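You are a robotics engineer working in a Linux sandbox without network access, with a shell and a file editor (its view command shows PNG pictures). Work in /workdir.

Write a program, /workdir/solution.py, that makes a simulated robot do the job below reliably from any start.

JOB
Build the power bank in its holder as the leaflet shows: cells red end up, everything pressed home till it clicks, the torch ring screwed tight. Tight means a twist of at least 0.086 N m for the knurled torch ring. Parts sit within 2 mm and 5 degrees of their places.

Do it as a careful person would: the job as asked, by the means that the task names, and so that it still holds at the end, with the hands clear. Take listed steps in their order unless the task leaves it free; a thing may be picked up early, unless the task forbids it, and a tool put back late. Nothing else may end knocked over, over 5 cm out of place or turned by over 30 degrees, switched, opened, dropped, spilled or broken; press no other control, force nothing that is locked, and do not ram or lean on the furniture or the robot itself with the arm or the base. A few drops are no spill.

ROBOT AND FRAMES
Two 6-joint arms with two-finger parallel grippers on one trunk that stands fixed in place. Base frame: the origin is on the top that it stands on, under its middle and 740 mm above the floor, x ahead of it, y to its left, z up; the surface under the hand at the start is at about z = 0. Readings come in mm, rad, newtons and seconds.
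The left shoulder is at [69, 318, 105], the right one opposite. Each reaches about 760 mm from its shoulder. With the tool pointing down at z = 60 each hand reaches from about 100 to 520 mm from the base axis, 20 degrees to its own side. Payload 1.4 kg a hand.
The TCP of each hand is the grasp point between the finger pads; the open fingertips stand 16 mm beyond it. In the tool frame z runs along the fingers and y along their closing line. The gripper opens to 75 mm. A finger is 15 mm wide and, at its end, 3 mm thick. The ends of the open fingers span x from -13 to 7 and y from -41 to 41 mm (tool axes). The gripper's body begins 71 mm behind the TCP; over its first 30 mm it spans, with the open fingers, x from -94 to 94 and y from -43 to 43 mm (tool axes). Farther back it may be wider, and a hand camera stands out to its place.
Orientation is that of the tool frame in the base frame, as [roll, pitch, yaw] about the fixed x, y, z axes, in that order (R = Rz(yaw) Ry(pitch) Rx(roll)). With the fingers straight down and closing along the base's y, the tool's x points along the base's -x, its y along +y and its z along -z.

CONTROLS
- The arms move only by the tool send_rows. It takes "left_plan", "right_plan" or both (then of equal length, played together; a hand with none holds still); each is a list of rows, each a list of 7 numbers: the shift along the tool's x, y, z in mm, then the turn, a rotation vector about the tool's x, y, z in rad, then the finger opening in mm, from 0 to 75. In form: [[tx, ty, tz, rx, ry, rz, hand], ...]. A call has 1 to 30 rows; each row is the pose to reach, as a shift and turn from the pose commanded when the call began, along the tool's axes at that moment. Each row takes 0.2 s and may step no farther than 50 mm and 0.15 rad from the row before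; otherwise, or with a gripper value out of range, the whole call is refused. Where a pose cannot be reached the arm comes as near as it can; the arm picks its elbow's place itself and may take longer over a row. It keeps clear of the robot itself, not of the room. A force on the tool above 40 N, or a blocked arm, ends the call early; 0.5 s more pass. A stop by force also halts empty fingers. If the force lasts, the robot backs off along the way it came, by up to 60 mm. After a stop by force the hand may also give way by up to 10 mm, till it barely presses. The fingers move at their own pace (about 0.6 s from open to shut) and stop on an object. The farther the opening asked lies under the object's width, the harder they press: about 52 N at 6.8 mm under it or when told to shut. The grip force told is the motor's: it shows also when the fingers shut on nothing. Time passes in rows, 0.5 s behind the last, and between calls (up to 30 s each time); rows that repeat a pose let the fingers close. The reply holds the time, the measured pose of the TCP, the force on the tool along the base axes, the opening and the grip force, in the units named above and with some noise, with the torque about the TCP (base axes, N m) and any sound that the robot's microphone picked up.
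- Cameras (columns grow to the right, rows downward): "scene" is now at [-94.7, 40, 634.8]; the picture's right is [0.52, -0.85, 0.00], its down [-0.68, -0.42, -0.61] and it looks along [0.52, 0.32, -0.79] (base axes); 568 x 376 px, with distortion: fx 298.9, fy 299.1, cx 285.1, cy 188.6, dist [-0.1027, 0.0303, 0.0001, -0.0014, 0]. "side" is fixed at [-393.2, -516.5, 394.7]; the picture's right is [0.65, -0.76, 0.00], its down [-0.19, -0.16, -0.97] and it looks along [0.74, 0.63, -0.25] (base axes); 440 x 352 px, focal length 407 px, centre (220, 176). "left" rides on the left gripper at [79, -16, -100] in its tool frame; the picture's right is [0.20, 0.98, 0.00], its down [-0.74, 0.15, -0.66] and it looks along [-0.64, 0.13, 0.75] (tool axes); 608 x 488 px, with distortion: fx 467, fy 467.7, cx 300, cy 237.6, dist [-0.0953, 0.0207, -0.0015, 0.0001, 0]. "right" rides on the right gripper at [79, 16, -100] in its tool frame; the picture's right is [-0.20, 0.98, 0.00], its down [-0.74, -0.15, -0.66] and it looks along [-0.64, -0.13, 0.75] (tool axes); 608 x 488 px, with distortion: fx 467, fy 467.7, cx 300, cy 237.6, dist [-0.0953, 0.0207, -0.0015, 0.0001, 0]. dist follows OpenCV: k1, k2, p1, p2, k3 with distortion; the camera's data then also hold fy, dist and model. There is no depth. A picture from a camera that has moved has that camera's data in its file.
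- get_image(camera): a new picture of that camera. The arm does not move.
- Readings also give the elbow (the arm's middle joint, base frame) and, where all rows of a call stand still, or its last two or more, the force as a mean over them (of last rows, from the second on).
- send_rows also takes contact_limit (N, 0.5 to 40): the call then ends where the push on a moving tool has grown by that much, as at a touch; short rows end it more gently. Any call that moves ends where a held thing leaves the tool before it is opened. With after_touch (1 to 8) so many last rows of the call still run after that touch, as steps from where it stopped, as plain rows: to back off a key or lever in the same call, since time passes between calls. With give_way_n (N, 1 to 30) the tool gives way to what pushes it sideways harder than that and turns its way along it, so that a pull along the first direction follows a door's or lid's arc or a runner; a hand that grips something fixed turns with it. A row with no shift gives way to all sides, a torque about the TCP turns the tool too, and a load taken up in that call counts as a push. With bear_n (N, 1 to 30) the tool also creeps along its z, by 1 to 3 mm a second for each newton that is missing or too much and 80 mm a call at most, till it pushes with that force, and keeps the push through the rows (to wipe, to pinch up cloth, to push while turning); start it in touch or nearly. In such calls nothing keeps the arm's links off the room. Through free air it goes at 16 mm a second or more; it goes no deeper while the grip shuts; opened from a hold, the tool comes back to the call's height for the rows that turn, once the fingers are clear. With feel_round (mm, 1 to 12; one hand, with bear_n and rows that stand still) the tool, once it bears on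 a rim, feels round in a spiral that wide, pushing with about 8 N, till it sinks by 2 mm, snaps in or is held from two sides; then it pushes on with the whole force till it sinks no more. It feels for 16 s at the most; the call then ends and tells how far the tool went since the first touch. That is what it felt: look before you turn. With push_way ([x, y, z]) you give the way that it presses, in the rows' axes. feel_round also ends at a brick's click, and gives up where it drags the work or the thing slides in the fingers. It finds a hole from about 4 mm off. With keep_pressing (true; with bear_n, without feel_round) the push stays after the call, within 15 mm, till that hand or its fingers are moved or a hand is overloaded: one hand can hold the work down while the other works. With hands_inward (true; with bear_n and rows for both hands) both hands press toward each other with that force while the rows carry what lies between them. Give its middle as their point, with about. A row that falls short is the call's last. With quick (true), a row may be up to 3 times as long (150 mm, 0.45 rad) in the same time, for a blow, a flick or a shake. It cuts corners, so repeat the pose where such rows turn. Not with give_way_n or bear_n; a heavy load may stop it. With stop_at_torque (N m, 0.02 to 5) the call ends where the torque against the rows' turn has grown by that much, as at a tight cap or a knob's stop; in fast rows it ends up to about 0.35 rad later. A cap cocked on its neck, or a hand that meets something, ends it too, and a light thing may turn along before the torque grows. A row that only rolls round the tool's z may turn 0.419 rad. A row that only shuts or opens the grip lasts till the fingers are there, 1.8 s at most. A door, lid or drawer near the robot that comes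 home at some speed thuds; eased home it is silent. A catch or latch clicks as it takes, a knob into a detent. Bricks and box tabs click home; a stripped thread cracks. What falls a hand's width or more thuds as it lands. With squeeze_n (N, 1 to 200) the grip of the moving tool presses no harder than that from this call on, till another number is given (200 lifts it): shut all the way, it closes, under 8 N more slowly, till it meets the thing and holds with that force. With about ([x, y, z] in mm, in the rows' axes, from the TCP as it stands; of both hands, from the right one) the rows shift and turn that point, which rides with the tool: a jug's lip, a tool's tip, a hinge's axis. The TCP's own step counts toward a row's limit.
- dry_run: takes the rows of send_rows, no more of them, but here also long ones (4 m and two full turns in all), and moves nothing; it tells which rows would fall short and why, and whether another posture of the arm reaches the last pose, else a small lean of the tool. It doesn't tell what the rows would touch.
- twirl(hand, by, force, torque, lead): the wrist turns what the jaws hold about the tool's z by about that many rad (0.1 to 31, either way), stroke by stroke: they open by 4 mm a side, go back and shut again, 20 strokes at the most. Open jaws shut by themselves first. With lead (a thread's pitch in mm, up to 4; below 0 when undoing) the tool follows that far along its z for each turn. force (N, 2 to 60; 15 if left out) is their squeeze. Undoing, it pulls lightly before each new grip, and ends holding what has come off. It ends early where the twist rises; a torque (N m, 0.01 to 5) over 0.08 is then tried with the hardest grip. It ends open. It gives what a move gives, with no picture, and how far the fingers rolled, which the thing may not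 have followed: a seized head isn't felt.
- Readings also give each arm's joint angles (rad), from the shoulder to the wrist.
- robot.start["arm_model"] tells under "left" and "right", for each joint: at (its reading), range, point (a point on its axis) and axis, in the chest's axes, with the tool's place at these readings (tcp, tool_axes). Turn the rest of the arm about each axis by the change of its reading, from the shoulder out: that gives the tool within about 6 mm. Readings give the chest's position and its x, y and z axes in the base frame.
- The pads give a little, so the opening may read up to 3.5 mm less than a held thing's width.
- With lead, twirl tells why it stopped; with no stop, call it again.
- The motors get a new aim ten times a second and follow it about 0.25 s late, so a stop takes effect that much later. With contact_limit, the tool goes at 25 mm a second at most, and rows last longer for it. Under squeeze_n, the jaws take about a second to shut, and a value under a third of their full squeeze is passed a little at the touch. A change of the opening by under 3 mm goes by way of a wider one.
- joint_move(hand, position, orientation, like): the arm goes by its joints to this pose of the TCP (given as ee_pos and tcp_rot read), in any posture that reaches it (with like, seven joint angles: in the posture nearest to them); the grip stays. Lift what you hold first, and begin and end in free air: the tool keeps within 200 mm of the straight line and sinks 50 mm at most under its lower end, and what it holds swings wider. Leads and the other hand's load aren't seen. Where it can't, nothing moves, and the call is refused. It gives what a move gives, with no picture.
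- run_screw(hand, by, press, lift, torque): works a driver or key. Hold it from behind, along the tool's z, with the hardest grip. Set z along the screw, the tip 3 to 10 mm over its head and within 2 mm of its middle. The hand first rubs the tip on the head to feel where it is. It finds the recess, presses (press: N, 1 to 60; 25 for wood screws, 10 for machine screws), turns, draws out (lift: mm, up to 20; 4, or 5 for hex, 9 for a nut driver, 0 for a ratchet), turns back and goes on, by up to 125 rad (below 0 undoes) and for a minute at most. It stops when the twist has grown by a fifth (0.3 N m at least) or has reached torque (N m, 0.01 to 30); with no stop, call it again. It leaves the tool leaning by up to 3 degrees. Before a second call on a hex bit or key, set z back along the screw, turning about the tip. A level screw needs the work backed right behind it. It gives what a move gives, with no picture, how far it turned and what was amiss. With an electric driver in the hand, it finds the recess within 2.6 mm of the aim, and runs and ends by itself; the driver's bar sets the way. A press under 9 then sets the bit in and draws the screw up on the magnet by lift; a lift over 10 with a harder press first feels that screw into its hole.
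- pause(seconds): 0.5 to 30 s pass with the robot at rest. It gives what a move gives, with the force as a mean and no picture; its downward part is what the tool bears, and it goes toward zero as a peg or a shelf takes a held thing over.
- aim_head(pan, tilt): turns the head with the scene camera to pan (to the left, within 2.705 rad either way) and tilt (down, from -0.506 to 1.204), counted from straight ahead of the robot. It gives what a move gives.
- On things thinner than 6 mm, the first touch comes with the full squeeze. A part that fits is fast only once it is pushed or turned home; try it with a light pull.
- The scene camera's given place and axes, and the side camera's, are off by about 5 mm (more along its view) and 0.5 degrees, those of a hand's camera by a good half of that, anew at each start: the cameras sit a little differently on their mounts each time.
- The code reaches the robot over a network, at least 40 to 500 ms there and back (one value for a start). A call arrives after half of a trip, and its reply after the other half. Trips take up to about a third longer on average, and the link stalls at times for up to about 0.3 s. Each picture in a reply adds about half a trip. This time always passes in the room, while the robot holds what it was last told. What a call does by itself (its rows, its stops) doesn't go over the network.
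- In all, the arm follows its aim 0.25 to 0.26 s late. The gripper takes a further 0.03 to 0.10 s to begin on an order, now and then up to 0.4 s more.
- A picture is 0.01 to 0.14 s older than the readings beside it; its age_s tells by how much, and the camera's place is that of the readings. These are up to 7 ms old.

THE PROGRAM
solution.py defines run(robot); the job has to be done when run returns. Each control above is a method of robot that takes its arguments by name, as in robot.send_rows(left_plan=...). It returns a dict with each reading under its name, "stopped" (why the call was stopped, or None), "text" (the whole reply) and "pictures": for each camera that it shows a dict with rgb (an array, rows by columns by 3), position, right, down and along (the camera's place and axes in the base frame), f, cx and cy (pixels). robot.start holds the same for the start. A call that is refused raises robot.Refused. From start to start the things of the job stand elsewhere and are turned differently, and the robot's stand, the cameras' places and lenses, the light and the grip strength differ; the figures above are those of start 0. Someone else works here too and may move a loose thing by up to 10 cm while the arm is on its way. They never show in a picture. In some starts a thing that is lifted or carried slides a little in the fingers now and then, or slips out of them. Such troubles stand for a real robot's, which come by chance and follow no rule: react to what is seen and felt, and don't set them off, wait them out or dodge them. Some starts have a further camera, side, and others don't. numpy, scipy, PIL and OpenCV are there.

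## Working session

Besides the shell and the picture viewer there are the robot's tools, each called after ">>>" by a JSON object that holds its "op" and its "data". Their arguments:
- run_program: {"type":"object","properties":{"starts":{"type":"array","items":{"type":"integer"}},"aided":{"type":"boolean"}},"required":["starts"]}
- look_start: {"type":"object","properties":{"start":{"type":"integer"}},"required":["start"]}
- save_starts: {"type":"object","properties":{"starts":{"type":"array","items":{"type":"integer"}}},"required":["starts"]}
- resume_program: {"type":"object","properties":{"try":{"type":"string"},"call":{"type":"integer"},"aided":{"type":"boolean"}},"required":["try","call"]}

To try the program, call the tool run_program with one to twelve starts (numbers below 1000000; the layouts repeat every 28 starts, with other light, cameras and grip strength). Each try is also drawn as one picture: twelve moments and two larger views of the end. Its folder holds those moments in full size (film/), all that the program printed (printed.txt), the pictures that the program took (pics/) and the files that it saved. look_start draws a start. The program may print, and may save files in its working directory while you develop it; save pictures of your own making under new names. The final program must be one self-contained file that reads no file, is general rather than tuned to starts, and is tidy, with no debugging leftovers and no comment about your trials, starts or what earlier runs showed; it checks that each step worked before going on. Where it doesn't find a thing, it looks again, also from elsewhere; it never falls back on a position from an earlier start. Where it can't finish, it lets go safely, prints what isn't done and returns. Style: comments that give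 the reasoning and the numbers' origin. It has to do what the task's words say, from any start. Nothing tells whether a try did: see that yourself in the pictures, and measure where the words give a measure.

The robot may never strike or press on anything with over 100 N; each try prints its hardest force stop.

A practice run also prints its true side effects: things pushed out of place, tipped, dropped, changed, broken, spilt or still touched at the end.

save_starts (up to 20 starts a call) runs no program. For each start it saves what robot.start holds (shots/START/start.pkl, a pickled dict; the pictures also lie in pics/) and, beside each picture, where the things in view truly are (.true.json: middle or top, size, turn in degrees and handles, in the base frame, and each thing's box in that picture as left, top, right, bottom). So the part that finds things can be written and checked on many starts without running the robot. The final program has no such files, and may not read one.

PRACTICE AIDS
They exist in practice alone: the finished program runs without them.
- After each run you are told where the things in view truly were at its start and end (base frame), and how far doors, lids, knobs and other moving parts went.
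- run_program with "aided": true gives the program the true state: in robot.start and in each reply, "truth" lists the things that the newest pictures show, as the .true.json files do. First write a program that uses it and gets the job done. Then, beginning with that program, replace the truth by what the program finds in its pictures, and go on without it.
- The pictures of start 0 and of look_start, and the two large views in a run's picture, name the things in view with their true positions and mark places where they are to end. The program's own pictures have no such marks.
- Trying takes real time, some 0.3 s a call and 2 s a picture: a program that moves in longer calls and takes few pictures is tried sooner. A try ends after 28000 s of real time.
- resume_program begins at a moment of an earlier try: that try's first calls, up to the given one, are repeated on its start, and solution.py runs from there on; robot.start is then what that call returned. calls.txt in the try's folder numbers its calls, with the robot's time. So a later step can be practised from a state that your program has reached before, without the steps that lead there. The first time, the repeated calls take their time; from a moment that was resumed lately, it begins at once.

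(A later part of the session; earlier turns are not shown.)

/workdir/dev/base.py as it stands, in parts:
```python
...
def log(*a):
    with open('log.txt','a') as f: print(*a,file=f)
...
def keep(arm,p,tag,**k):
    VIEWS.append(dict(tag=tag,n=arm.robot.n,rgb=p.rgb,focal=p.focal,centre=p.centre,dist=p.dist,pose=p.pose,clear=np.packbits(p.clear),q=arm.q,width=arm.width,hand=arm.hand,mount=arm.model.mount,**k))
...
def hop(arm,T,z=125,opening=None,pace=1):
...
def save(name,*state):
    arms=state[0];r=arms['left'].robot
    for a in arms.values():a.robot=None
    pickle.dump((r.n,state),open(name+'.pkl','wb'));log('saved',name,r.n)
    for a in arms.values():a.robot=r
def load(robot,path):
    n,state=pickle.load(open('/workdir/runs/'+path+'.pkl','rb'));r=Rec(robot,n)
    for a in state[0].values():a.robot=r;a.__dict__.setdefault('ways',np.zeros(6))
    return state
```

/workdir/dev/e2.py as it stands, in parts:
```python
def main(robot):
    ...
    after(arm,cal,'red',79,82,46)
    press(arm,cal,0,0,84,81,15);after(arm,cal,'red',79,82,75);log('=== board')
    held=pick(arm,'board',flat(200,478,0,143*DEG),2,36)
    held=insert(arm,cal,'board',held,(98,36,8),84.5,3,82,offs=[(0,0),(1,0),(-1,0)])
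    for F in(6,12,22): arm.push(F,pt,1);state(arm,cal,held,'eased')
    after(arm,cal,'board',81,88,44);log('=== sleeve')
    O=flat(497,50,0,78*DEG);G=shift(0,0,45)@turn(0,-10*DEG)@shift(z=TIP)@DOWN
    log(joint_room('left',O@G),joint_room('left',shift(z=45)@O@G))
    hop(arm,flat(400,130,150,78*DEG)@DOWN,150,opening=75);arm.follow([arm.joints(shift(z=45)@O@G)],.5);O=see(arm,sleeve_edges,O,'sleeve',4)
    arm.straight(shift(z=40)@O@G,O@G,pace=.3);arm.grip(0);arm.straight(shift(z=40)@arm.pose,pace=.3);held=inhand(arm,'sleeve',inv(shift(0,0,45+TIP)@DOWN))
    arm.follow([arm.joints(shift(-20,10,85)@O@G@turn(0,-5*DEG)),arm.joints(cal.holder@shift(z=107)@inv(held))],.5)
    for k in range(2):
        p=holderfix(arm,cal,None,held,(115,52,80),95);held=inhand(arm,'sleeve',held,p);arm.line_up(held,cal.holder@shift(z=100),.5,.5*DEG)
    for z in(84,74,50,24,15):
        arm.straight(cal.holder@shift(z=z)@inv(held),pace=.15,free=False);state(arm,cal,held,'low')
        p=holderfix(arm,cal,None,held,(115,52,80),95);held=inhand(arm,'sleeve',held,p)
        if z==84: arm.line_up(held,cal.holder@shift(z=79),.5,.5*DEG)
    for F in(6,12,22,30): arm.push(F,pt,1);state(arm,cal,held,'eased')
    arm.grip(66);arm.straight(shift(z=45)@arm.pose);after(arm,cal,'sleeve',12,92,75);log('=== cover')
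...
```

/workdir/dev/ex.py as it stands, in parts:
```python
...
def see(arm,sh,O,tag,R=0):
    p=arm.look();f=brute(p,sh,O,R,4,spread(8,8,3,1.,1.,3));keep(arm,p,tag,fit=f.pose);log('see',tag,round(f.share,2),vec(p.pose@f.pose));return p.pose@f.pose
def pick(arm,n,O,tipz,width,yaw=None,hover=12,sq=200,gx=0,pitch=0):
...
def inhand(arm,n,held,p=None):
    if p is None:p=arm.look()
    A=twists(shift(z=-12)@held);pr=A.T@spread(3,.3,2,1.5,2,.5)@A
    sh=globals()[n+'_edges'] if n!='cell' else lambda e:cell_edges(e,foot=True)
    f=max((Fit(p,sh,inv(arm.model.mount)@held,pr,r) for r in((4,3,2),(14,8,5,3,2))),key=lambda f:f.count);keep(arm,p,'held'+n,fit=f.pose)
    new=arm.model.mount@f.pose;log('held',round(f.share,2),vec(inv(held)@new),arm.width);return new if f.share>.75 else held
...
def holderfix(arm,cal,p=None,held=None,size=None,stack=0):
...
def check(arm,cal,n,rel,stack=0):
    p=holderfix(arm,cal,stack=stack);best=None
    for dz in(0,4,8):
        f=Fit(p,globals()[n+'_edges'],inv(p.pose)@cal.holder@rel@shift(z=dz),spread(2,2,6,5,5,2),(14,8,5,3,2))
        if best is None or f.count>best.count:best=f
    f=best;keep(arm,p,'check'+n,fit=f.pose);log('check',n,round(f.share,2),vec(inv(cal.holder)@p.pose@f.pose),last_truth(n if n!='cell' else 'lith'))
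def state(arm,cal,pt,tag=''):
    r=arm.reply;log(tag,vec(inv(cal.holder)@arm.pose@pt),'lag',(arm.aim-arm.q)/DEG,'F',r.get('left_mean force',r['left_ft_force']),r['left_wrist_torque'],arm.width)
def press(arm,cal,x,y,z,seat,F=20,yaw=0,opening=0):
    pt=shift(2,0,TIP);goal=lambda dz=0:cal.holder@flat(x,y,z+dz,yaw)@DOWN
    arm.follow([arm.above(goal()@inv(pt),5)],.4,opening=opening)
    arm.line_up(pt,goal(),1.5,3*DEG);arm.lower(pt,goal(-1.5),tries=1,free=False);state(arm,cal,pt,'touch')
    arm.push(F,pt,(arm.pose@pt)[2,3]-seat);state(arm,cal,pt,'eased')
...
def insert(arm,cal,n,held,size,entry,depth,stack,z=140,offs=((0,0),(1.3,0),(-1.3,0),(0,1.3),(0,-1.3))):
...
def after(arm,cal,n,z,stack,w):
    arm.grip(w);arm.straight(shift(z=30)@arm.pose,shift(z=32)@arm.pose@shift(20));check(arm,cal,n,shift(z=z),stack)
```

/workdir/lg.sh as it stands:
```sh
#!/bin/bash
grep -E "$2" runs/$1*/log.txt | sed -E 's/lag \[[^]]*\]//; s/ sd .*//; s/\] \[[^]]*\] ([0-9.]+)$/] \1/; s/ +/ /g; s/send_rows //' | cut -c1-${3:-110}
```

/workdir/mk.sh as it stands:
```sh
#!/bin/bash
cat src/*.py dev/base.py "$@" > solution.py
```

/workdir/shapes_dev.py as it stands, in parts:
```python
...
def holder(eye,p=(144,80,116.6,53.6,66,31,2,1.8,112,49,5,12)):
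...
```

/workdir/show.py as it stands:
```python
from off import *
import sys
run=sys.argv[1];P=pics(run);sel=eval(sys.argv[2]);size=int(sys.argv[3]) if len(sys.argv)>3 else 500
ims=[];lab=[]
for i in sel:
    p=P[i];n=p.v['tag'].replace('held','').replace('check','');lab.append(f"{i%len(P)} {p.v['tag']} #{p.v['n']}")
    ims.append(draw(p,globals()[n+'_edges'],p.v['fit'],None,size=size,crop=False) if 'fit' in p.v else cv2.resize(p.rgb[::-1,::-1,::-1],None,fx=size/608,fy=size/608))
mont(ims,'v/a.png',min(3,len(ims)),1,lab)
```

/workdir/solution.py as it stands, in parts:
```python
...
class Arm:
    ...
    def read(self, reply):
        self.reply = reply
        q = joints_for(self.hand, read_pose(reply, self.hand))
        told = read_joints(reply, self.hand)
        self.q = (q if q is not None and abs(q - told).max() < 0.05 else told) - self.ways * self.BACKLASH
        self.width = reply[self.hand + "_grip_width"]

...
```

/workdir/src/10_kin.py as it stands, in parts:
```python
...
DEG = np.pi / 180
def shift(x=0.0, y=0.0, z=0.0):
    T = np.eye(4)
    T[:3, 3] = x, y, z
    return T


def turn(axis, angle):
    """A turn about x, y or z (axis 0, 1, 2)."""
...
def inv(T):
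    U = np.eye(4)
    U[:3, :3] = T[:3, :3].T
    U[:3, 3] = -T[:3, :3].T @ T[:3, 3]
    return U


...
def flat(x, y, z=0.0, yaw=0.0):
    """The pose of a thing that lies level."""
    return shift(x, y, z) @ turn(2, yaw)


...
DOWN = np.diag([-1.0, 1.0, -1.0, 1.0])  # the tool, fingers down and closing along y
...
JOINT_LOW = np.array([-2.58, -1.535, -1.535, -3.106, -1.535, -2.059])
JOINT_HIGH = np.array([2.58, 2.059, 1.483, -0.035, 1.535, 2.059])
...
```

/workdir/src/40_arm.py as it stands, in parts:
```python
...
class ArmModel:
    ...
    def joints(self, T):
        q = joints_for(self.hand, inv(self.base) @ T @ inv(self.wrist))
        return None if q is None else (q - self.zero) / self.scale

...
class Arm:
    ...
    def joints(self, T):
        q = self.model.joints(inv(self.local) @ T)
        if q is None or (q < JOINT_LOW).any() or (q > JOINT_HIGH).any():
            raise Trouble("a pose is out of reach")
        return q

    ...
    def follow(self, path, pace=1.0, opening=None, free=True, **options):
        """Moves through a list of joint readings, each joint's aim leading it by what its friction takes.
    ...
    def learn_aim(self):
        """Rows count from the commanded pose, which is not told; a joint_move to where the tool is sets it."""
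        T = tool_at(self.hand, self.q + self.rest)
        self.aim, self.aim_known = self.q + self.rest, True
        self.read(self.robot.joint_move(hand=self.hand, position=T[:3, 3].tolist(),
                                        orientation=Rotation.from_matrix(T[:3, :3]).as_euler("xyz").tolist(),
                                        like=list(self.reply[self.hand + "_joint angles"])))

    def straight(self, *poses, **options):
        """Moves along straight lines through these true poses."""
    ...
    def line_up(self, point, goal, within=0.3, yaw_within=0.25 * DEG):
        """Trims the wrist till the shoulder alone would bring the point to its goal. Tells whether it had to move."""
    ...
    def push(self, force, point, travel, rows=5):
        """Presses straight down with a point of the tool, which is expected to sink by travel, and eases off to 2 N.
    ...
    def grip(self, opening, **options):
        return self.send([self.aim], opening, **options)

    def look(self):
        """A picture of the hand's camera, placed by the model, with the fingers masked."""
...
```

```bash
cd /workdir && sed -i 's/turn(0,-5\*DEG)),arm.joints(cal.holder/turn(0,5*DEG)),arm.joints(cal.holder/; s/hop(arm,flat(400,130,150,78\*DEG)@DOWN,150,opening=75)/hop(arm,flat(400,130,140,78*DEG)@DOWN,140,opening=75)/' dev/e2.py && ./mk.sh dev/ex.py dev/e2.py && python3 -c "import ast;ast.parse(open('solution.py').read())" && cat off.py mont.py top.py
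```

```text
import glob
for _f in sorted(glob.glob('/workdir/src/*.py'))+['/workdir/dev/base.py']: exec(compile(open(_f).read(),_f,'exec'))
from mont import *
from scipy.optimize import least_squares
log=print
def getlog(run): return pickle.load(open(glob.glob(f'/workdir/runs/{run}')[0]+'/log.pkl','rb'))
def topic(v):
    p=Picture.__new__(Picture);p.rgb=v['rgb'];p.height,p.width=p.rgb.shape[:2];p.focal,p.centre,p.dist,p.pose=v['focal'],v['centre'],v['dist'],v['pose']
    p.smooth=cv2.GaussianBlur(p.rgb.astype(np.float32),(0,0),0.7);p.clear=np.unpackbits(v['clear']).reshape(p.height,p.width)>0;p.v=v;return p
def pics(run,tag=None): return [topic(v) for v in getlog(run)[1] if tag is None or v['tag'].startswith(tag)]
def draw(p,shape,T,fit=None,sc=2,size=None,crop=True):
    uv=p.project(apply(T,shape(inv(T)[:3,3])[:,:3]))
    lo=np.clip(uv.min(0)-15,0,[p.width-10,p.height-10]);hi=np.clip(uv.max(0)+15,lo+10,[p.width,p.height])
    if not crop: lo=np.zeros(2);hi=np.array([p.width,p.height])
    if size: sc=size/(hi-lo).max()
    im=p.rgb[:,:,::-1].copy();im[~p.clear]=im[~p.clear]*0.7+[40,0,0]
    im=cv2.resize(im,None,fx=sc,fy=sc,interpolation=cv2.INTER_CUBIC)
    for u in uv: cv2.circle(im,tuple(np.rint(((u+.5)*sc-.5)*16).astype(int).tolist()),16,(255,0,255),-1,cv2.LINE_AA,4)
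    if fit is not None and fit.count:
        for u in p.project(apply(T,fit.points)): cv2.circle(im,tuple(np.rint(((u+.5)*sc-.5)*16).astype(int).tolist()),16,(0,255,255),-1,cv2.LINE_AA,4)
    lo=lo*sc;hi=hi*sc
    return im[int(lo[1]):int(hi[1]),int(lo[0]):int(hi[0])][::-1,::-1].copy()
_s=open('/workdir/shapes_dev.py').read();exec(_s[_s.index('def shapefit'):])
import sys,cv2,numpy as np
def mont(ims,out,cols=2,scale=1.0,labels=None):
    ims=[cv2.resize(i,None,fx=scale,fy=scale,interpolation=cv2.INTER_CUBIC if scale>1 else cv2.INTER_AREA) for i in ims]
    H=max(i.shape[0] for i in ims);W=max(i.shape[1] for i in ims)
    rows=(len(ims)+cols-1)//cols
    M=np.zeros((rows*H,cols*W,3),np.uint8)
    for k,i in enumerate(ims):
        i=i.copy()
        if labels: cv2.putText(i,str(labels[k]),(4,14),0,0.45,(0,255,255),1)
        M[k//cols*H:k//cols*H+i.shape[0],k%cols*W:k%cols*W+i.shape[1]]=i
    cv2.imwrite(out,M)
def grid(im,x0,y0,x1,y1,sc,step=20,gamma=1.0):
    c=(255*(im[y0:y1,x0:x1]/255.)**gamma).astype(np.uint8)
    c=cv2.resize(c,None,fx=sc,fy=sc,interpolation=cv2.INTER_CUBIC)
    for x in range((x0+step-1)//step*step,x1,step):
        cv2.putText(c,str(x),(int((x-x0+.5)*sc)-10,10),0,0.33,(0,0,255),1)
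        for y in range((y0+step-1)//step*step,y1,step):
            cv2.circle(c,(int((x-x0+.5)*sc),int((y-y0+.5)*sc)),1,(0,255,0),-1)
    for y in range((y0+step-1)//step*step,y1,step): cv2.putText(c,str(y),(0,int((y-y0+.5)*sc)+3),0,0.33,(0,0,255),1)
    return c
from off import *
import sys
ims=[]
for s in map(int,sys.argv[1:]):
    st=pickle.load(open(f'shots/{s}/start.pkl','rb'));p=Picture(st['pictures']['scene'])
    y,x=np.meshgrid(np.arange(800,-300,-1.),np.arange(700,-50,-1.))
    im=sample(p.rgb,p.pixels(np.stack([x,y,0*x+8],-1)))[:,:,::-1].copy();im=(255*(im/255.)**.7).astype(np.uint8)
    for a in range(0,700,100):
        for b in range(-200,800,100): cv2.circle(im,(800-b,700-a),2,(0,255,255),-1);cv2.putText(im,f'{a},{b}',(800-b,700-a),0,.3,(0,255,255))
    ims.append(im)
mont(ims,'v/a.png',1)
```

>>> {"op": "resume_program", "data": {"try": "013_start0", "call": 112, "aided": true}}

```text
start 0: the program ran to its end; ended at 506 s after 180 calls; force stops 0; side effects: none; picture: runs/017_start0/film.png
truly, at the start (base frame, mm): blue contact plate middle [378.0, 539.0, 13.0], turned -83.0 degrees; red contact plate middle [451.0, 546.0, 13.0], turned -87.0 degrees; torch reflector middle [549.0, 168.0, 5.0], turned 77.0 degrees; grey cell spacer middle [184.0, 348.0, 5.0], turned -113.0 degrees; lithium cell middle [266.0, 230.0, 33.0], turned 7.0 degrees; lithium cell middle [261.0, 136.0, 37.0], turned -43.0 degrees; lithium cell middle [261.0, 96.0, 37.0], turned 4.0 degrees; lithium cell middle [261.0, 56.0, 37.0], turned 51.0 degrees; lithium cell middle [160.0, -40.0, 33.0], turned -10.0 degrees; lithium cell middle [404.0, 355.0, 33.0], turned 62.0 degrees; lithium cell middle [362.0, 174.0, 37.0], turned 68.0 degrees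; lithium cell middle [373.0, 136.0, 37.0], turned 115.0 degrees; lithium cell middle [385.0, 97.0, 37.0], turned 162.0 degrees; lithium cell middle [396.0, 59.0, 37.0], turned -151.0 degrees; orange cell spacer middle [156.0, 134.0, 8.0], turned 58.0 degrees; power bank board middle [198.0, 473.0, 7.0], turned 143.0 degrees
truly, at the end (base frame, mm): blue contact plate middle [315.0, 329.0, 12.0], turned -90.0 degrees; red contact plate middle [451.0, 546.0, 13.0], turned -87.0 degrees; torch reflector middle [549.0, 168.0, 5.0], turned 77.0 degrees; grey cell spacer middle [315.0, 330.0, 18.0], turned -90.0 degrees; lithium cell middle [304.0, 288.0, 45.0], turned 55.0 degrees; lithium cell middle [325.0, 372.0, 45.0], turned 27.0 degrees; lithium cell middle [261.0, 96.0, 37.0], turned 4.0 degrees; lithium cell middle [261.0, 56.0, 37.0], turned 51.0 degrees; lithium cell middle [160.0, -40.0, 33.0], turned -10.0 degrees; lithium cell middle [304.0, 372.0, 46.0], turned 83.0 degrees; lithium cell middle [325.0, 288.0, 45.0], turned 120.0 degrees; lithium cell middle [373.0, 136.0, 37.0], turned 115.0 degrees; lithium cell middle [385.0, 97.0, 37.0], turned 162.0 degrees; lithium cell middle [396.0, 59.0, 37.0], turned -151.0 degrees; orange cell spacer middle [315.0, 330.0, 78.0], turned -90.0 degrees; power bank board middle [198.0, 473.0, 7.0], turned 143.0 degrees
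Traceback (most recent call last):
  File "solution.py", line 764, in run
    try: main(robot)
         ~~~~^^^^^^^
  File "solution.py", line 902, in main
    held=pick(arm,'red',flat(455,547,14,-87*DEG),-2,38)
  File "solution.py", line 825, in pick
    hop(arm,shift(z=45)@O@G@shift(15),opening=min(75,width+22));O=fix(see(arm,sh,O,n,8))
    ~~~^^^^^^^^^^^^^^^^^^^^^^^^^^^^^^^^^^^^^^^^^^^^^^^^^^^^^^^^
  File "solution.py", line 789, in hop
    arm.follow([arm.joints(U) for U in path[0]+path[1][::-1]+[T]],pace,opening)
                ~~~~~~~~~~^^^
  File "solution.py", line 606, in joints
    raise Trouble("a pose is out of reach")
sol.Trouble: a pose is out of reach
  try: main(robot)
         ~~~~^^^^^^^
  File "solution.py", line 902, in main
    held=pick(arm,'red',flat(455,547,14,-87*DEG),-2,38)
  File "solution.py", line 825, in pick
    hop(arm,shift(z=45)@O@G@shift(15),opening=min(75,width+22));O=fix(see(arm,sh,O,n,8))
    ~~~^^^^^^^^^^^^^^^^^^^^^^^^^^^^^^^^^^^^^^^^^^^^^^^^^^^^^^^^
  File "solution.py", line 789, in hop
    arm.follow([arm.joints(U) for U in path[0]+path[1][::-1]+[T]],pace,opening)
                ~~~~~~~~~~^^^
  File "solution.py", line 606, in joints
    raise Trouble("a pose is out of reach")
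sol.Trouble: a pose is out of reach
```

```bash
cd /workdir && ./lg.sh 017 "===|#|^low|MISS|^eased|^check|^tops|^ *\[" ; ./lg.sh 017 "." | tail -60
```

```text
=== cell 9
low [41.06 10.47 19.89 0.36 0.45 0.21] F [-1.6, -0.7, -0.2] 16.6
low [42.06 10.2 20.14 0.34 0.15 0.37] F [-1.6, -0.7, -0.2] 16.6
 # 145 {'heard': 'snap'}
eased [ 42.71 12.75 77.74 0.61 -179.65 -0.63] F [-0.6, 0.1, 1.0] 0.1
=== cell 5
low [-41.21 11.36 20.52 0.69 0.3 -0.12] F [-0.2, 0.1, -0.5] 16.7
low [-41.71 10.95 20.77 0.76 0.13 -0.21] F [-0.2, 0.1, -0.5] 16.7
 # 168 {'heard': 'snap'}
eased [-41.22 13.81 77.57 -0. 179.86 1.5 ] F [-1.4, 0.7, 1.6] 0.0
=== cell 4
low [ 43.03 -11.04 24.53 0.3 -0.64 0.07] F [0.2, 0.1, 2.4] 16.9
low [ 42.98 -11.05 24.55 0.31 -0.76 0.01] F [1.0, 0.7, 3.7] 16.9
low [ 43.97 -10. 24.6 0.44 -0.9 0.14] F [1.0, 0.7, 3.7] 16.9
MISSED
low [ 44.58 -11.04 24.67 -0.4 -0.25 0.3 ] F [0.1, -0.3, 2.4] 16.8
low [ 44.14 -11.18 24.49 -0.34 -0.37 0.18] F [0.8, 1.3, 2.2] 16.8
low [ 44. -11.96 24.66 -0.56 -0.47 0.21] F [0.8, 1.3, 2.2] 16.8
MISSED
low [ 41.13 -10.59 21.59 -0.05 0.31 0.25] F [-1.7, -0.6, -0.5] 16.8
low [ 41.3 -10.49 21.19 -0.05 0.25 0.19] F [1.2, 0.7, 1.1] 16.8
low [ 41.82 -10.16 21.48 0.14 -0.09 0.22] F [1.2, 0.7, 1.1] 16.8
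 # 226 {'heard': 'snap'}
eased [ 43.01 -10.12 77.75 -0.06 -179.92 -0.65] F [1.0, 2.1, 2.7] 0.0
=== cell 0
low [-41.87 -9.95 20.87 0.06 -0.07 -0.06] F [2.0, -0.2, 0.7] 16.7
low [-41.9 -10.48 20.57 0.2 -0.41 -0.11] F [2.0, -0.2, 0.7] 16.7
 # 259 {'heard': 'snap'}
eased [-42.35 -7.51 77.52 -0.07 179.92 0.58] F [0.2, 0.3, 1.0] 0.3
tops
 [[-0.2 -0. -7.1 4.2 0.3 0.4 -0. 3.4 4.4 0.1]
 [ 1. 0. 4.9 3.2 0.3 0.1 0. 5.4 -1.1 1.5]
 [ 1. 0. 0.2 0.3 0.7 1. 0. 0.2 0.2 0.6]] [1, 1, 2, 1]
=== orange
low [-0.6 1.49 74.07 0.89 -0.69 -0. ] F [-1.3, -0.4, -0.9] 43.1
low [-0.54 0.26 74.15 0.74 -0.64 0.04] F [-1.3, -0.4, -0.9] 43.1
eased [-0.32 0.11 71.39 0.69 -0.99 -0.07] F [-0.3, 1.0, 0.8] 43.1
 # 288 {'heard': 'snap'}
eased [ 0.21 -0.59 70.17 0.41 -0.88 0.05] F [3.7, 0.2, 3.4] 43.1
eased [ 0.61 -0.27 70.15 0.18 -0.89 0.06] F [1.6, 0.2, 2.1] 43.1
check orange 0.96 [ 0.11 -0.25 70.46 0.07 0.41 -0.04] [('orange', [315.0, 330.0, 78.0], -90.0, 0)]
=== red
nudge [0. 0. 0. 0.07 0.2 0. ] [ 0.03 -0.02 0.05 0.16 0.35 0.07]
lined 5 [ 0.78 0.54 -0.06]
holder 0.9 90 [-1. -0.79 0.06 -0.17 0.17 0.04]
held 0.99 [ 0.13 -0.06 -0.14 -0.08 -0.03 0.01] 16.7
nudge [ 0. 0. 0. -0.24 -0.22 0. ] [ 0.1 0.04 -0.04 -0.4 -0.1 -0.3 ]
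nudge [ 0. 0. 0. 0.19 -0.23 0. ] [ 0.12 0.04 -0.03 0.05 -0.27 -0. ]
nudge [0. 0. 0. 0.17 0. 0. ] [-0.16 -0.06 0.05 0.35 0.03 0.03]
nudge [ 0. 0. 0. -0.22 0. 0. ] [ 0.01 -0.01 -0.03 0.01 -0.01 0.11]
nudge [ 0. 0. 0. -0.2 0. 0. ] [ 0.04 -0.04 0.04 -0.12 -0.01 0.08]
nudge [ 0. 0. 0. -0.11 0. 0. ] [-0.1 -0.05 0.1 -0.35 0.09 -0. ]
lined 5 [ 0.21 -0.57 -0.01]
nudge [ 0. 2.16 0. -0. 0. 0. ] [ 0.04 1.91 -0.06 0.17 0.05 -0.01]
low [-41.87 -9.95 20.87 0.06 -0.07 -0.06] F [2.0, -0.2, 0.7] 16.7
holder 0.86 84 [-0.29 0.14 0.24 -0.04 0.1 0.08]
held 0.96 [ 0.54 0.27 -0.19 0.25 -0.39 -0. ] 16.7
low [-41.9 -10.48 20.57 0.2 -0.41 -0.11] F [2.0, -0.2, 0.7] 16.7
lined 0 [-1.02 -0.29 0.08]
nudge [ 0. 1.33 0. -0. 0. -0. ] [-0.05 0.93 0.04 0.01 0.09 0.08]
touch [ -42.98 -10.02 84.79 0.17 -179.87 0.07] F [-1.0, 0.7, -1.0] 0.3
 # 259 {'heard': 'snap'}
eased [-42.35 -7.51 77.52 -0.07 179.92 0.58] F [0.2, 0.3, 1.0] 0.3
holder 1.0 56 [-0.68 -1.06 -0.03 -0.18 0.03 -0.12]
tops
 [[-0.2 -0. -7.1 4.2 0.3 0.4 -0. 3.4 4.4 0.1]
 [ 1. 0. 4.9 3.2 0.3 0.1 0. 5.4 -1.1 1.5]
 [ 1. 0. 0.2 0.3 0.7 1. 0. 0.2 0.2 0.6]] [1, 1, 2, 1]
=== orange
see orange 1.0 [ 155.98 138.73 1.89 0.44 0.12 -122.32]
see orange 1.0 [ 154.94 137.52 1.68 0.36 -0.31 -122.49]
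nudge [ 0. 0. 0. 0. -0.35 0. ] [ 0.21 -0.29 0.02 -0.05 -0.33 -0.13]
lined 1 [-0.83 -0.1 0.28]
nudge [ 0. 3.81 0. -0. -0. -0. ] [-0.02 3.52 -0.04 0.21 0.01 0.03]
nudge [ 0. 0.34 0. -0. -0. -0. ] [ 0.05 0.24 0.07 -0.19 0.05 0. ]
at [ 1.27 0.1 -0.26 0.08 -0.16 -0.35]
width 43.1 52.4
held 1.0 [ 0.2 -0.06 -0.53 -0.23 0.16 -0.22] 43.1
holder 1.0 14 [-0.37 0.19 -0.07 0.03 -0.01 -0.14]
held 1.0 [ 0.07 -0.01 -2.36 0.18 -0.77 0.23] 43.1
nudge [ 0. 0. 0. 0.1 -0.41 -0.31] [-0.22 -0.01 0.02 0.11 -0.53 -0.47]
nudge [0. 0. 0. 0. 0.43 0.37] [-0.19 -0.03 0.01 0.07 0.42 0.2 ]
nudge [ 0. 0. 0. -0.1 0.28 0.37] [ 0.01 0.01 0. -0.1 0.42 0.39]
nudge [ 0. 0. 0. 0. -0.15 0. ] [-0.03 -0.05 0.06 -0.17 0.03 0.03]
nudge [ 0. 0. 0. 0.11 -0.14 0. ] [-0.02 0.09 -0.09 0.2 -0.15 0.02]
lined 5 [ 0.11 0.1 -0.03]
holder 1.0 14 [-0.3 -0.75 0.23 -0.12 -0.04 -0.16]
held 1.0 [ 0.06 0.02 -0.08 0.02 -0.03 -0.01] 43.1
nudge [ 0. 0. 0. -0.14 0. 0. ] [ 0.08 -0.02 -0. -0.12 -0.07 -0.08]
lined 1 [-0.24 -0.13 -0.05]
nudge [ 0. 1.91 0. -0. -0. -0. ] [-0.07 1.79 -0. 0.24 -0.03 0.03]
low [-0.6 1.49 74.07 0.89 -0.69 -0. ] F [-1.3, -0.4, -0.9] 43.1
holder 0.92 23 [-0.51 0.67 0.3 0.05 -0. -0.17]
held 1.0 [-0.1 -0.04 0.16 0.03 0.09 0.03] 43.1
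low [-0.54 0.26 74.15 0.74 -0.64 0.04] F [-1.3, -0.4, -0.9] 43.1
eased [-0.32 0.11 71.39 0.69 -0.99 -0.07] F [-0.3, 1.0, 0.8] 43.1
 # 288 {'heard': 'snap'}
eased [ 0.21 -0.59 70.17 0.41 -0.88 0.05] F [3.7, 0.2, 3.4] 43.1
eased [ 0.61 -0.27 70.15 0.18 -0.89 0.06] F [1.6, 0.2, 2.1] 43.1
holder 0.88 36 [ 1.83 -0.44 0.03 -0.11 -0.2 0.22]
check orange 0.96 [ 0.11 -0.25 70.46 0.07 0.41 -0.04] [('orange', [315.0, 330.0, 78.0], -90.0, 0)]
=== red
```

```bash
cd /workdir && python3 show.py 017_start0 "[-1,-3,-4,-7,-10,-12]" 600
```

```text
(no output)
```

View /workdir/v/a.png

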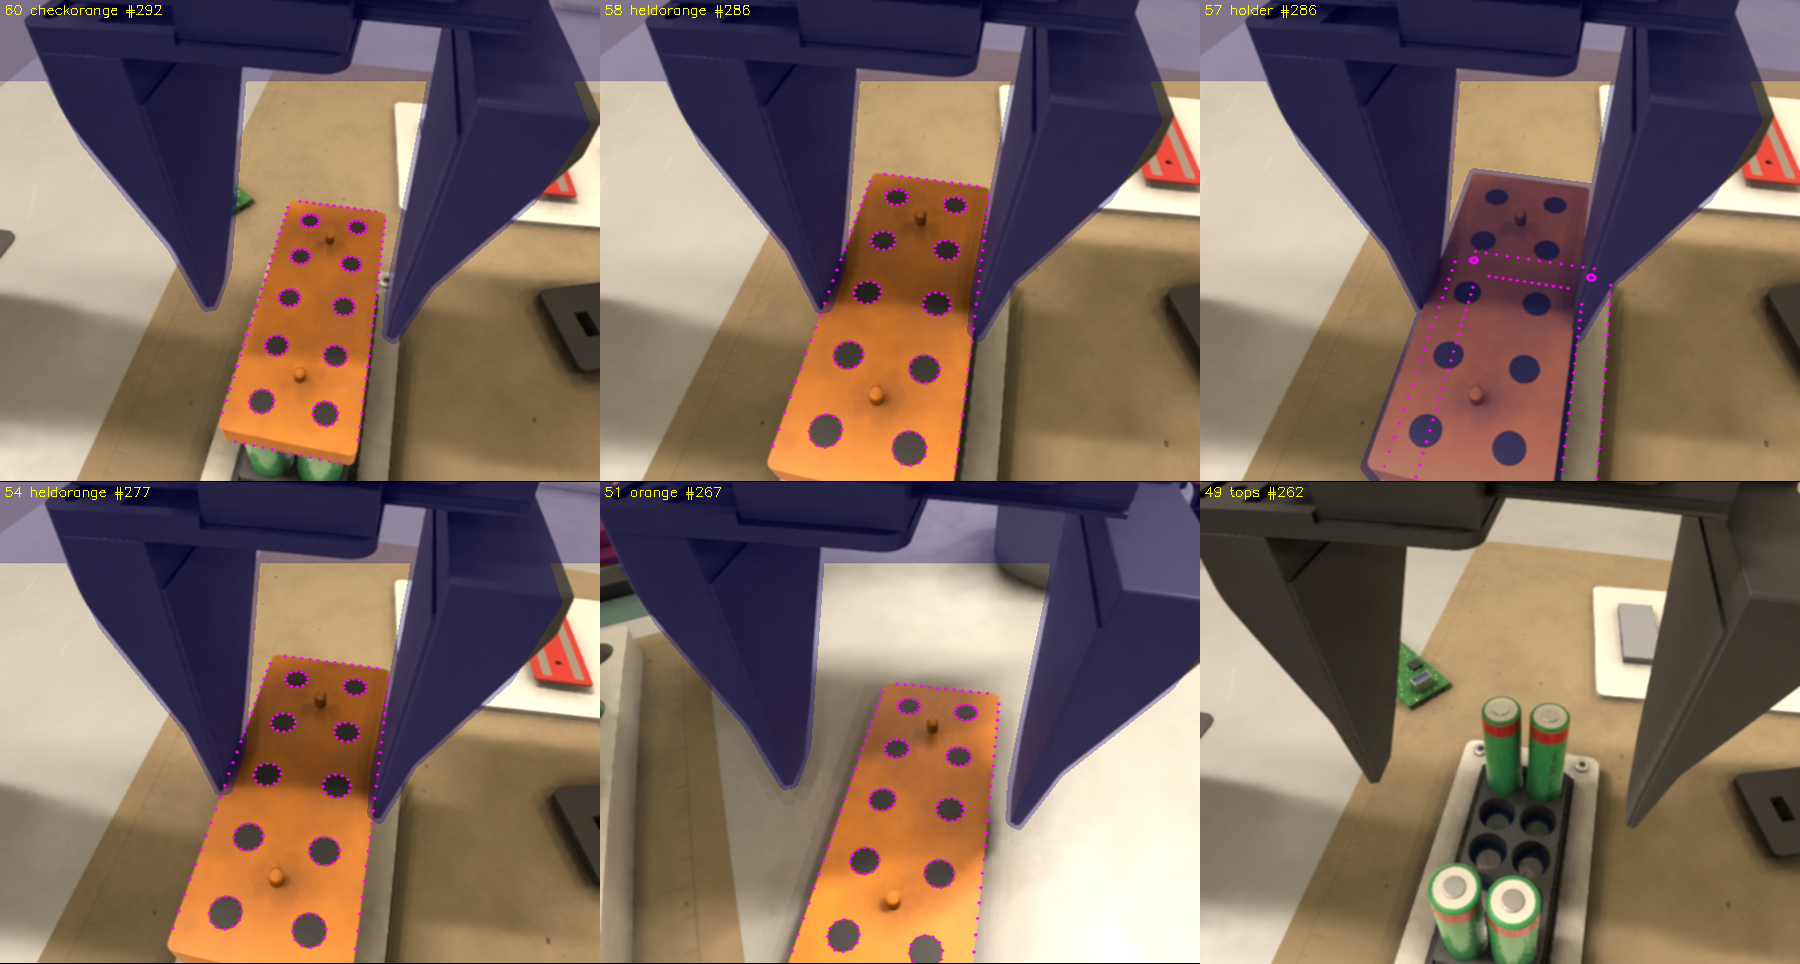

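```bash
cd /workdir && tail -3 runs/017_start0/calls.txt | cut -c1-200; head -3 runs/017_start0/calls.txt | cut -c1-200; cat > t8.py <<'E'
from off import *
import sys,types
m=types.ModuleType('sol');m.__dict__.update(globals());sys.modules['sol']=m
n,(arms,cal,held)=pickle.load(open('runs/013_start0/s3.pkl','rb'));arm=arms['left'];arm.local=np.eye(4)
TIP=16.6
def room(T):
    q=arm.model.joints(T)
    return None if q is None else (round(min((q-JOINT_LOW).min(),(JOINT_HIGH-q).min()),2),(q/DEG).round())
def t(n,O,tipz,gx=0,pitch=0,roll=0):
    G=shift(gx,0,tipz)@turn(1,-pitch*DEG)@turn(0,roll*DEG)@shift(z=TIP)@DOWN
    for U in(O,O@turn(2,np.pi)): print(n,room(U@G),room(shift(z=45)@U@G@shift(15)),room(shift(z=40)@U@G))
t('red',flat(455,547,14,-87*DEG),-2)
t('red',flat(455,547,14,-87*DEG),-2,pitch=8)
t('board',flat(200,478,0,143*DEG),2)
t('cover',flat(502,405,0,18.5*DEG),4)
t('cover',flat(502,405,0,18.5*DEG),4,pitch=8)
t('refl',flat(552,166,0,-15*DEG),4.5,pitch=18)
t('ring',flat(501,304,0,70*DEG),3)
t('sleeve',flat(497,50,0,78*DEG),45,roll=-10)
t('sleeve',flat(497,50,0,78*DEG),45,roll=10)
E
python3 t8.py
```

```text
290 503.5 s send_rows
291 506.0 s send_rows
292 506.2 s get_image
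1 0.9 s joint_move
2 3.9 s send_rows
3 4.0 s get_image
red (np.float64(0.1), array([  28.,   42.,  -21.,  -21.,   -1., -112.])) (np.float64(0.07), array([  30.,   43.,  -33.,  -10.,   -1., -114.])) (np.float64(0.1), array([  28.,   42.,  -29.,  -12.,   -1., -112.]))
red (np.float64(0.15), array([ 37.,  55., -44., -11.,  -1.,  58.])) (np.float64(-0.02), array([ 36.,  54., -53.,  -1.,  -1.,  60.])) (np.float64(-0.06), array([ 37.,  58., -59.,   1.,  -1.,  58.]))
red (np.float64(0.05), array([  31.,   46.,  -29.,  -13.,   -8., -115.])) (np.float64(-0.02), array([  32.,   49.,  -44.,   -1.,   -8., -117.])) (np.float64(0.03), array([  31.,   47.,  -39.,   -4.,   -8., -115.]))
red (np.float64(0.3), array([ 35.,  49., -33., -19.,   6.,  61.])) (np.float64(0.15), array([ 33.,  47., -39., -11.,   6.,  62.])) (np.float64(0.13), array([ 35.,  49., -43., -10.,   6.,  61.]))
board (np.float64(0.63), array([ 64.,  -4.,  43., -39.,  -1.,  82.])) (np.float64(0.45), array([ 60.,  -8.,  36., -28.,  -1.,  86.])) (np.float64(0.47), array([ 64.,  -7.,  36., -29.,  -1.,  82.]))
board (np.float64(0.65), array([ 42.,  -3.,  43., -39.,  -1., -76.])) (np.float64(0.45), array([ 45.,  -8.,  36., -28.,  -1., -79.])) (np.float64(0.47), array([ 42.,  -7.,  36., -29.,  -1., -76.]))
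cover (np.float64(0.12), array([ 15.,  60., -50.,  -9.,  -1.,   7.])) (np.float64(0.01), array([ 15.,  55., -52.,  -2.,  -1.,   7.])) None
cover (np.float64(-0.95), array([  14.,   34.,   -5.,  -28.,   -1., -172.])) (np.float64(-0.95), array([  14.,   36.,  -19.,  -17.,   -1., -172.])) (np.float64(-0.95), array([  14.,   32.,  -12.,  -20.,   -1., -172.]))
cover (np.float64(0.43), array([ 14.,  47., -28., -27.,  -1.,   7.])) (np.float64(0.32), array([ 14.,  42., -29., -20.,  -1.,   7.])) (np.float64(0.27), array([ 14.,  47., -36., -18.,  -1.,   7.]))
cover (np.float64(-0.95), array([  14.,   42.,  -20.,  -14.,   -2., -173.])) (np.float64(-0.96), array([  14.,   46.,  -36.,   -1.,   -2., -173.])) (np.float64(-0.95), array([  14.,   41.,  -28.,   -5.,   -2., -173.]))
refl (np.float64(0.57), array([-14.,  50., -33., -35.,  -2.,   2.])) (np.float64(0.47), array([-14.,  45., -34., -29.,  -2.,   2.])) (np.float64(0.41), array([-14.,  50., -42., -25.,  -2.,   2.]))
refl None None None
ring (np.float64(0.32), array([  7.,  46., -25., -20.,  -1.,  66.])) (np.float64(0.18), array([  5.,  43., -31., -12.,  -2.,  68.])) (np.float64(0.17), array([  7.,  45., -33., -12.,  -1.,  66.]))
ring (np.float64(0.26), array([  -4.,   38.,  -12.,  -26.,   -1., -103.])) (np.float64(0.23), array([  -2.,   38.,  -21.,  -16.,   -1., -105.])) (np.float64(0.26), array([  -4.,   37.,  -18.,  -17.,   -1., -103.]))
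sleeve (np.float64(0.22), array([-25.,  42., -27., -24.,   1., 105.])) (np.float64(0.17), array([-27.,  45., -42., -12.,   1., 107.])) (np.float64(0.22), array([-25.,  43., -38., -14.,   1., 105.]))
sleeve None None None
sleeve None None None
sleeve (np.float64(0.24), array([-35.,  52., -45., -16.,   2., -65.])) (np.float64(0.03), array([-33.,  54., -59.,  -4.,   2., -66.])) (np.float64(-0.01), array([-35.,  57., -64.,  -2.,   2., -65.]))
```

```bash
cd /workdir && cat > dev/e3.py <<'E'
def main(robot):
    arms,cal,held=load(robot,'013_start0/s3');arm=arms['left'];arm.lags=[];pt=shift(z=TIP);arm.robot.n=292
    arm.read(robot.start);arm.learn_aim();arm.opening=52;arm.local=np.eye(4)
    check(arm,cal,'orange',shift(z=70.5),80)
    S=lambda n:save(n,arms,cal,None)
    held=pick(arm,'red',flat(455,547,14,-87*DEG),-2,38,pitch=8)
    held=insert(arm,cal,'red',held,(100,38,2),86,3,80,offs=[(0,0),(1,0),(-1,0)])
    after(arm,cal,'red',80.5,82,46)
    press(arm,cal,0,0,85,82.5,15);after(arm,cal,'red',80.5,82,75);S('red');log('=== board')
    held=pick(arm,'board',flat(200,478,0,143*DEG),2,36)
    held=insert(arm,cal,'board',held,(98,36,8),86,3,82,offs=[(0,0),(1,0),(-1,0)])
    for F in(6,12,22): arm.push(F,pt,1);state(arm,cal,held,'eased')
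    after(arm,cal,'board',82.5,88,44);S('board');log('=== sleeve')
    O=flat(497,50,0,78*DEG);G=shift(0,0,45)@turn(0,-10*DEG)@shift(z=TIP)@DOWN
    hop(arm,flat(400,130,140,78*DEG)@DOWN,140,opening=75);arm.follow([arm.joints(shift(z=45)@O@G)],.5);O=see(arm,sleeve_edges,O,'sleeve',4)
    arm.straight(shift(z=40)@O@G,O@G,pace=.3);arm.grip(0);arm.straight(shift(z=40)@arm.pose,pace=.3);held=inhand(arm,'sleeve',inv(shift(0,0,45+TIP)@DOWN))
    arm.follow([arm.joints(shift(-40,10,85)@O@G@turn(0,5*DEG)),arm.joints(cal.holder@shift(z=107)@inv(held))],.5)
    for k in range(2):
        p=holderfix(arm,cal,None,held,(115,52,80),95);held=inhand(arm,'sleeve',held,p);arm.line_up(held,cal.holder@shift(z=100),.5,.5*DEG)
    for z in(84,74,50,24,15):
        arm.straight(cal.holder@shift(z=z)@inv(held),pace=.15,free=False);state(arm,cal,held,'low')
        p=holderfix(arm,cal,None,held,(115,52,80),95);held=inhand(arm,'sleeve',held,p)
        if z==84: arm.line_up(held,cal.holder@shift(z=79),.5,.5*DEG)
    for F in(6,12,22,30): arm.push(F,pt,1);state(arm,cal,held,'eased')
    arm.grip(66);arm.straight(shift(z=45)@arm.pose);after(arm,cal,'sleeve',12,92,75);S('sleeve');log('=== cover')
    held=pick(arm,'cover',flat(502,405,0,18.5*DEG),4,52,pitch=8)
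    held=insert(arm,cal,'cover',held,(115,52,10),93,4,92,offs=[(0,0),(1,0),(-1,0)])
    for F in(6,12,22,30): arm.push(F,pt,1);state(arm,cal,held,'eased')
    after(arm,cal,'cover',86,95,62);S('cover');log('=== reflector')
    held=pick(arm,'reflector',flat(552,166),4.5,20,yaw=-15*DEG,pitch=18)
    held=insert(arm,cal,'reflector',held,(20,20,10),103,4,95)
    after(arm,cal,'reflector',94,95,28)
    press(arm,cal,0,0,108,104,12,opening=14);after(arm,cal,'reflector',94,95,60);S('reflector');log('=== ring')
    held=pick(arm,'ring',flat(501,304),3,31,yaw=70*DEG)
    held=insert(arm,cal,'ring',held,(32,32,12),103,4,95,offs=[(0,0)])
    arm.push(5,pt,1);state(arm,cal,held,'eased');keep(arm,arm.look(),'pre');S('ring')
    for k in range(2):
        r=arm.robot.twirl(hand='left',by=14,force=15,torque=0.14,lead=2);log('#',r['text'][:500].replace('\n',' | '));arm.read(r);state(arm,cal,held,'eased');keep(arm,arm.look(),'post')
E
cat >> t8.py <<'E'
O=flat(497,50,0,78*DEG);G=shift(0,0,45)@turn(0,-10*DEG)@shift(z=TIP)@DOWN
print(room(flat(400,130,140,78*DEG)@DOWN),room(shift(-40,10,85)@O@G@turn(0,5*DEG)))
for z in(107,100,84):print(room(cal.holder@shift(z=z)@shift(0,0,45+TIP)@DOWN))
for p in(8,18):print(room(cal.holder@shift(z=125)@turn(1,-p*DEG)@shift(0,0,4+TIP)@DOWN))
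E
python3 t8.py | tail -6; ./mk.sh dev/ex.py dev/e3.py
```

```text
(np.float64(0.08), array([-19.,  23., -16.,  -6.,  -2., 100.])) (np.float64(0.2), array([-27.,  27., -22., -19.,   2., 107.]))
(np.float64(0.04), array([17., -0.,  5., -4., -1., 76.]))
(np.float64(0.07), array([17., -1.,  7., -6., -1., 76.]))
(np.float64(0.13), array([ 17.,  -1.,  11., -10.,  -1.,  76.]))
(np.float64(0.14), array([ 12.,  -3.,  11., -10.,   6.,  81.]))
(np.float64(0.13), array([  4.,  -3.,  12., -10.,  16.,  88.]))
```

>>> {"op": "resume_program", "data": {"try": "017_start0", "call": 292, "aided": true}}

```text
start 0: the program ran to its end; ended at 1134 s after 297 calls; force stops 0; side effects: none; picture: runs/018_start0/film.png
truly, at the start (base frame, mm): blue contact plate middle [378.0, 539.0, 13.0], turned -83.0 degrees; red contact plate middle [451.0, 546.0, 13.0], turned -87.0 degrees; torch reflector middle [549.0, 168.0, 5.0], turned 77.0 degrees; grey cell spacer middle [184.0, 348.0, 5.0], turned -113.0 degrees; lithium cell middle [266.0, 230.0, 33.0], turned 7.0 degrees; lithium cell middle [261.0, 136.0, 37.0], turned -43.0 degrees; lithium cell middle [261.0, 96.0, 37.0], turned 4.0 degrees; lithium cell middle [261.0, 56.0, 37.0], turned 51.0 degrees; lithium cell middle [160.0, -40.0, 33.0], turned -10.0 degrees; lithium cell middle [404.0, 355.0, 33.0], turned 62.0 degrees; lithium cell middle [362.0, 174.0, 37.0], turned 68.0 degrees; lithium cell middle [373.0, 136.0, 37.0], turned 115.0 degrees; lithium cell middle [385.0, 97.0, 37.0], turned 162.0 degrees; lithium cell middle [396.0, 59.0, 37.0], turned -151.0 degrees; orange cell spacer middle [156.0, 134.0, 8.0], turned 58.0 degrees; power bank board middle [198.0, 473.0, 7.0], turned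 143.0 degrees
truly, at the end (base frame, mm): red contact plate middle [314.0, 332.0, 86.0], turned -92.0 degrees; torch reflector middle [426.0, 326.0, 5.0], turned 168.0 degrees; grey cell spacer middle [315.0, 330.0, 18.0], turned -90.0 degrees; lithium cell middle [303.0, 288.0, 46.0], turned 57.0 degrees; lithium cell middle [326.0, 372.0, 45.0], turned 28.0 degrees; lithium cell middle [261.0, 96.0, 37.0], turned 4.0 degrees; lithium cell middle [261.0, 56.0, 37.0], turned 51.0 degrees; lithium cell middle [160.0, -40.0, 33.0], turned -10.0 degrees; lithium cell middle [305.0, 372.0, 45.0], turned 84.0 degrees; lithium cell middle [327.0, 288.0, 55.0], turned 122.0 degrees; lithium cell middle [373.0, 135.0, 37.0], turned 115.0 degrees; lithium cell middle [385.0, 97.0, 37.0], turned 162.0 degrees; lithium cell middle [396.0, 59.0, 37.0], turned -151.0 degrees; orange cell spacer middle [314.0, 331.0, 83.0], turned -92.0 degrees; power bank board middle [247.0, 556.0, 7.0], turned 147.0 degrees; blue metal sleeve middle [315.0, 330.0, 53.0], turned -90.0 degrees
```

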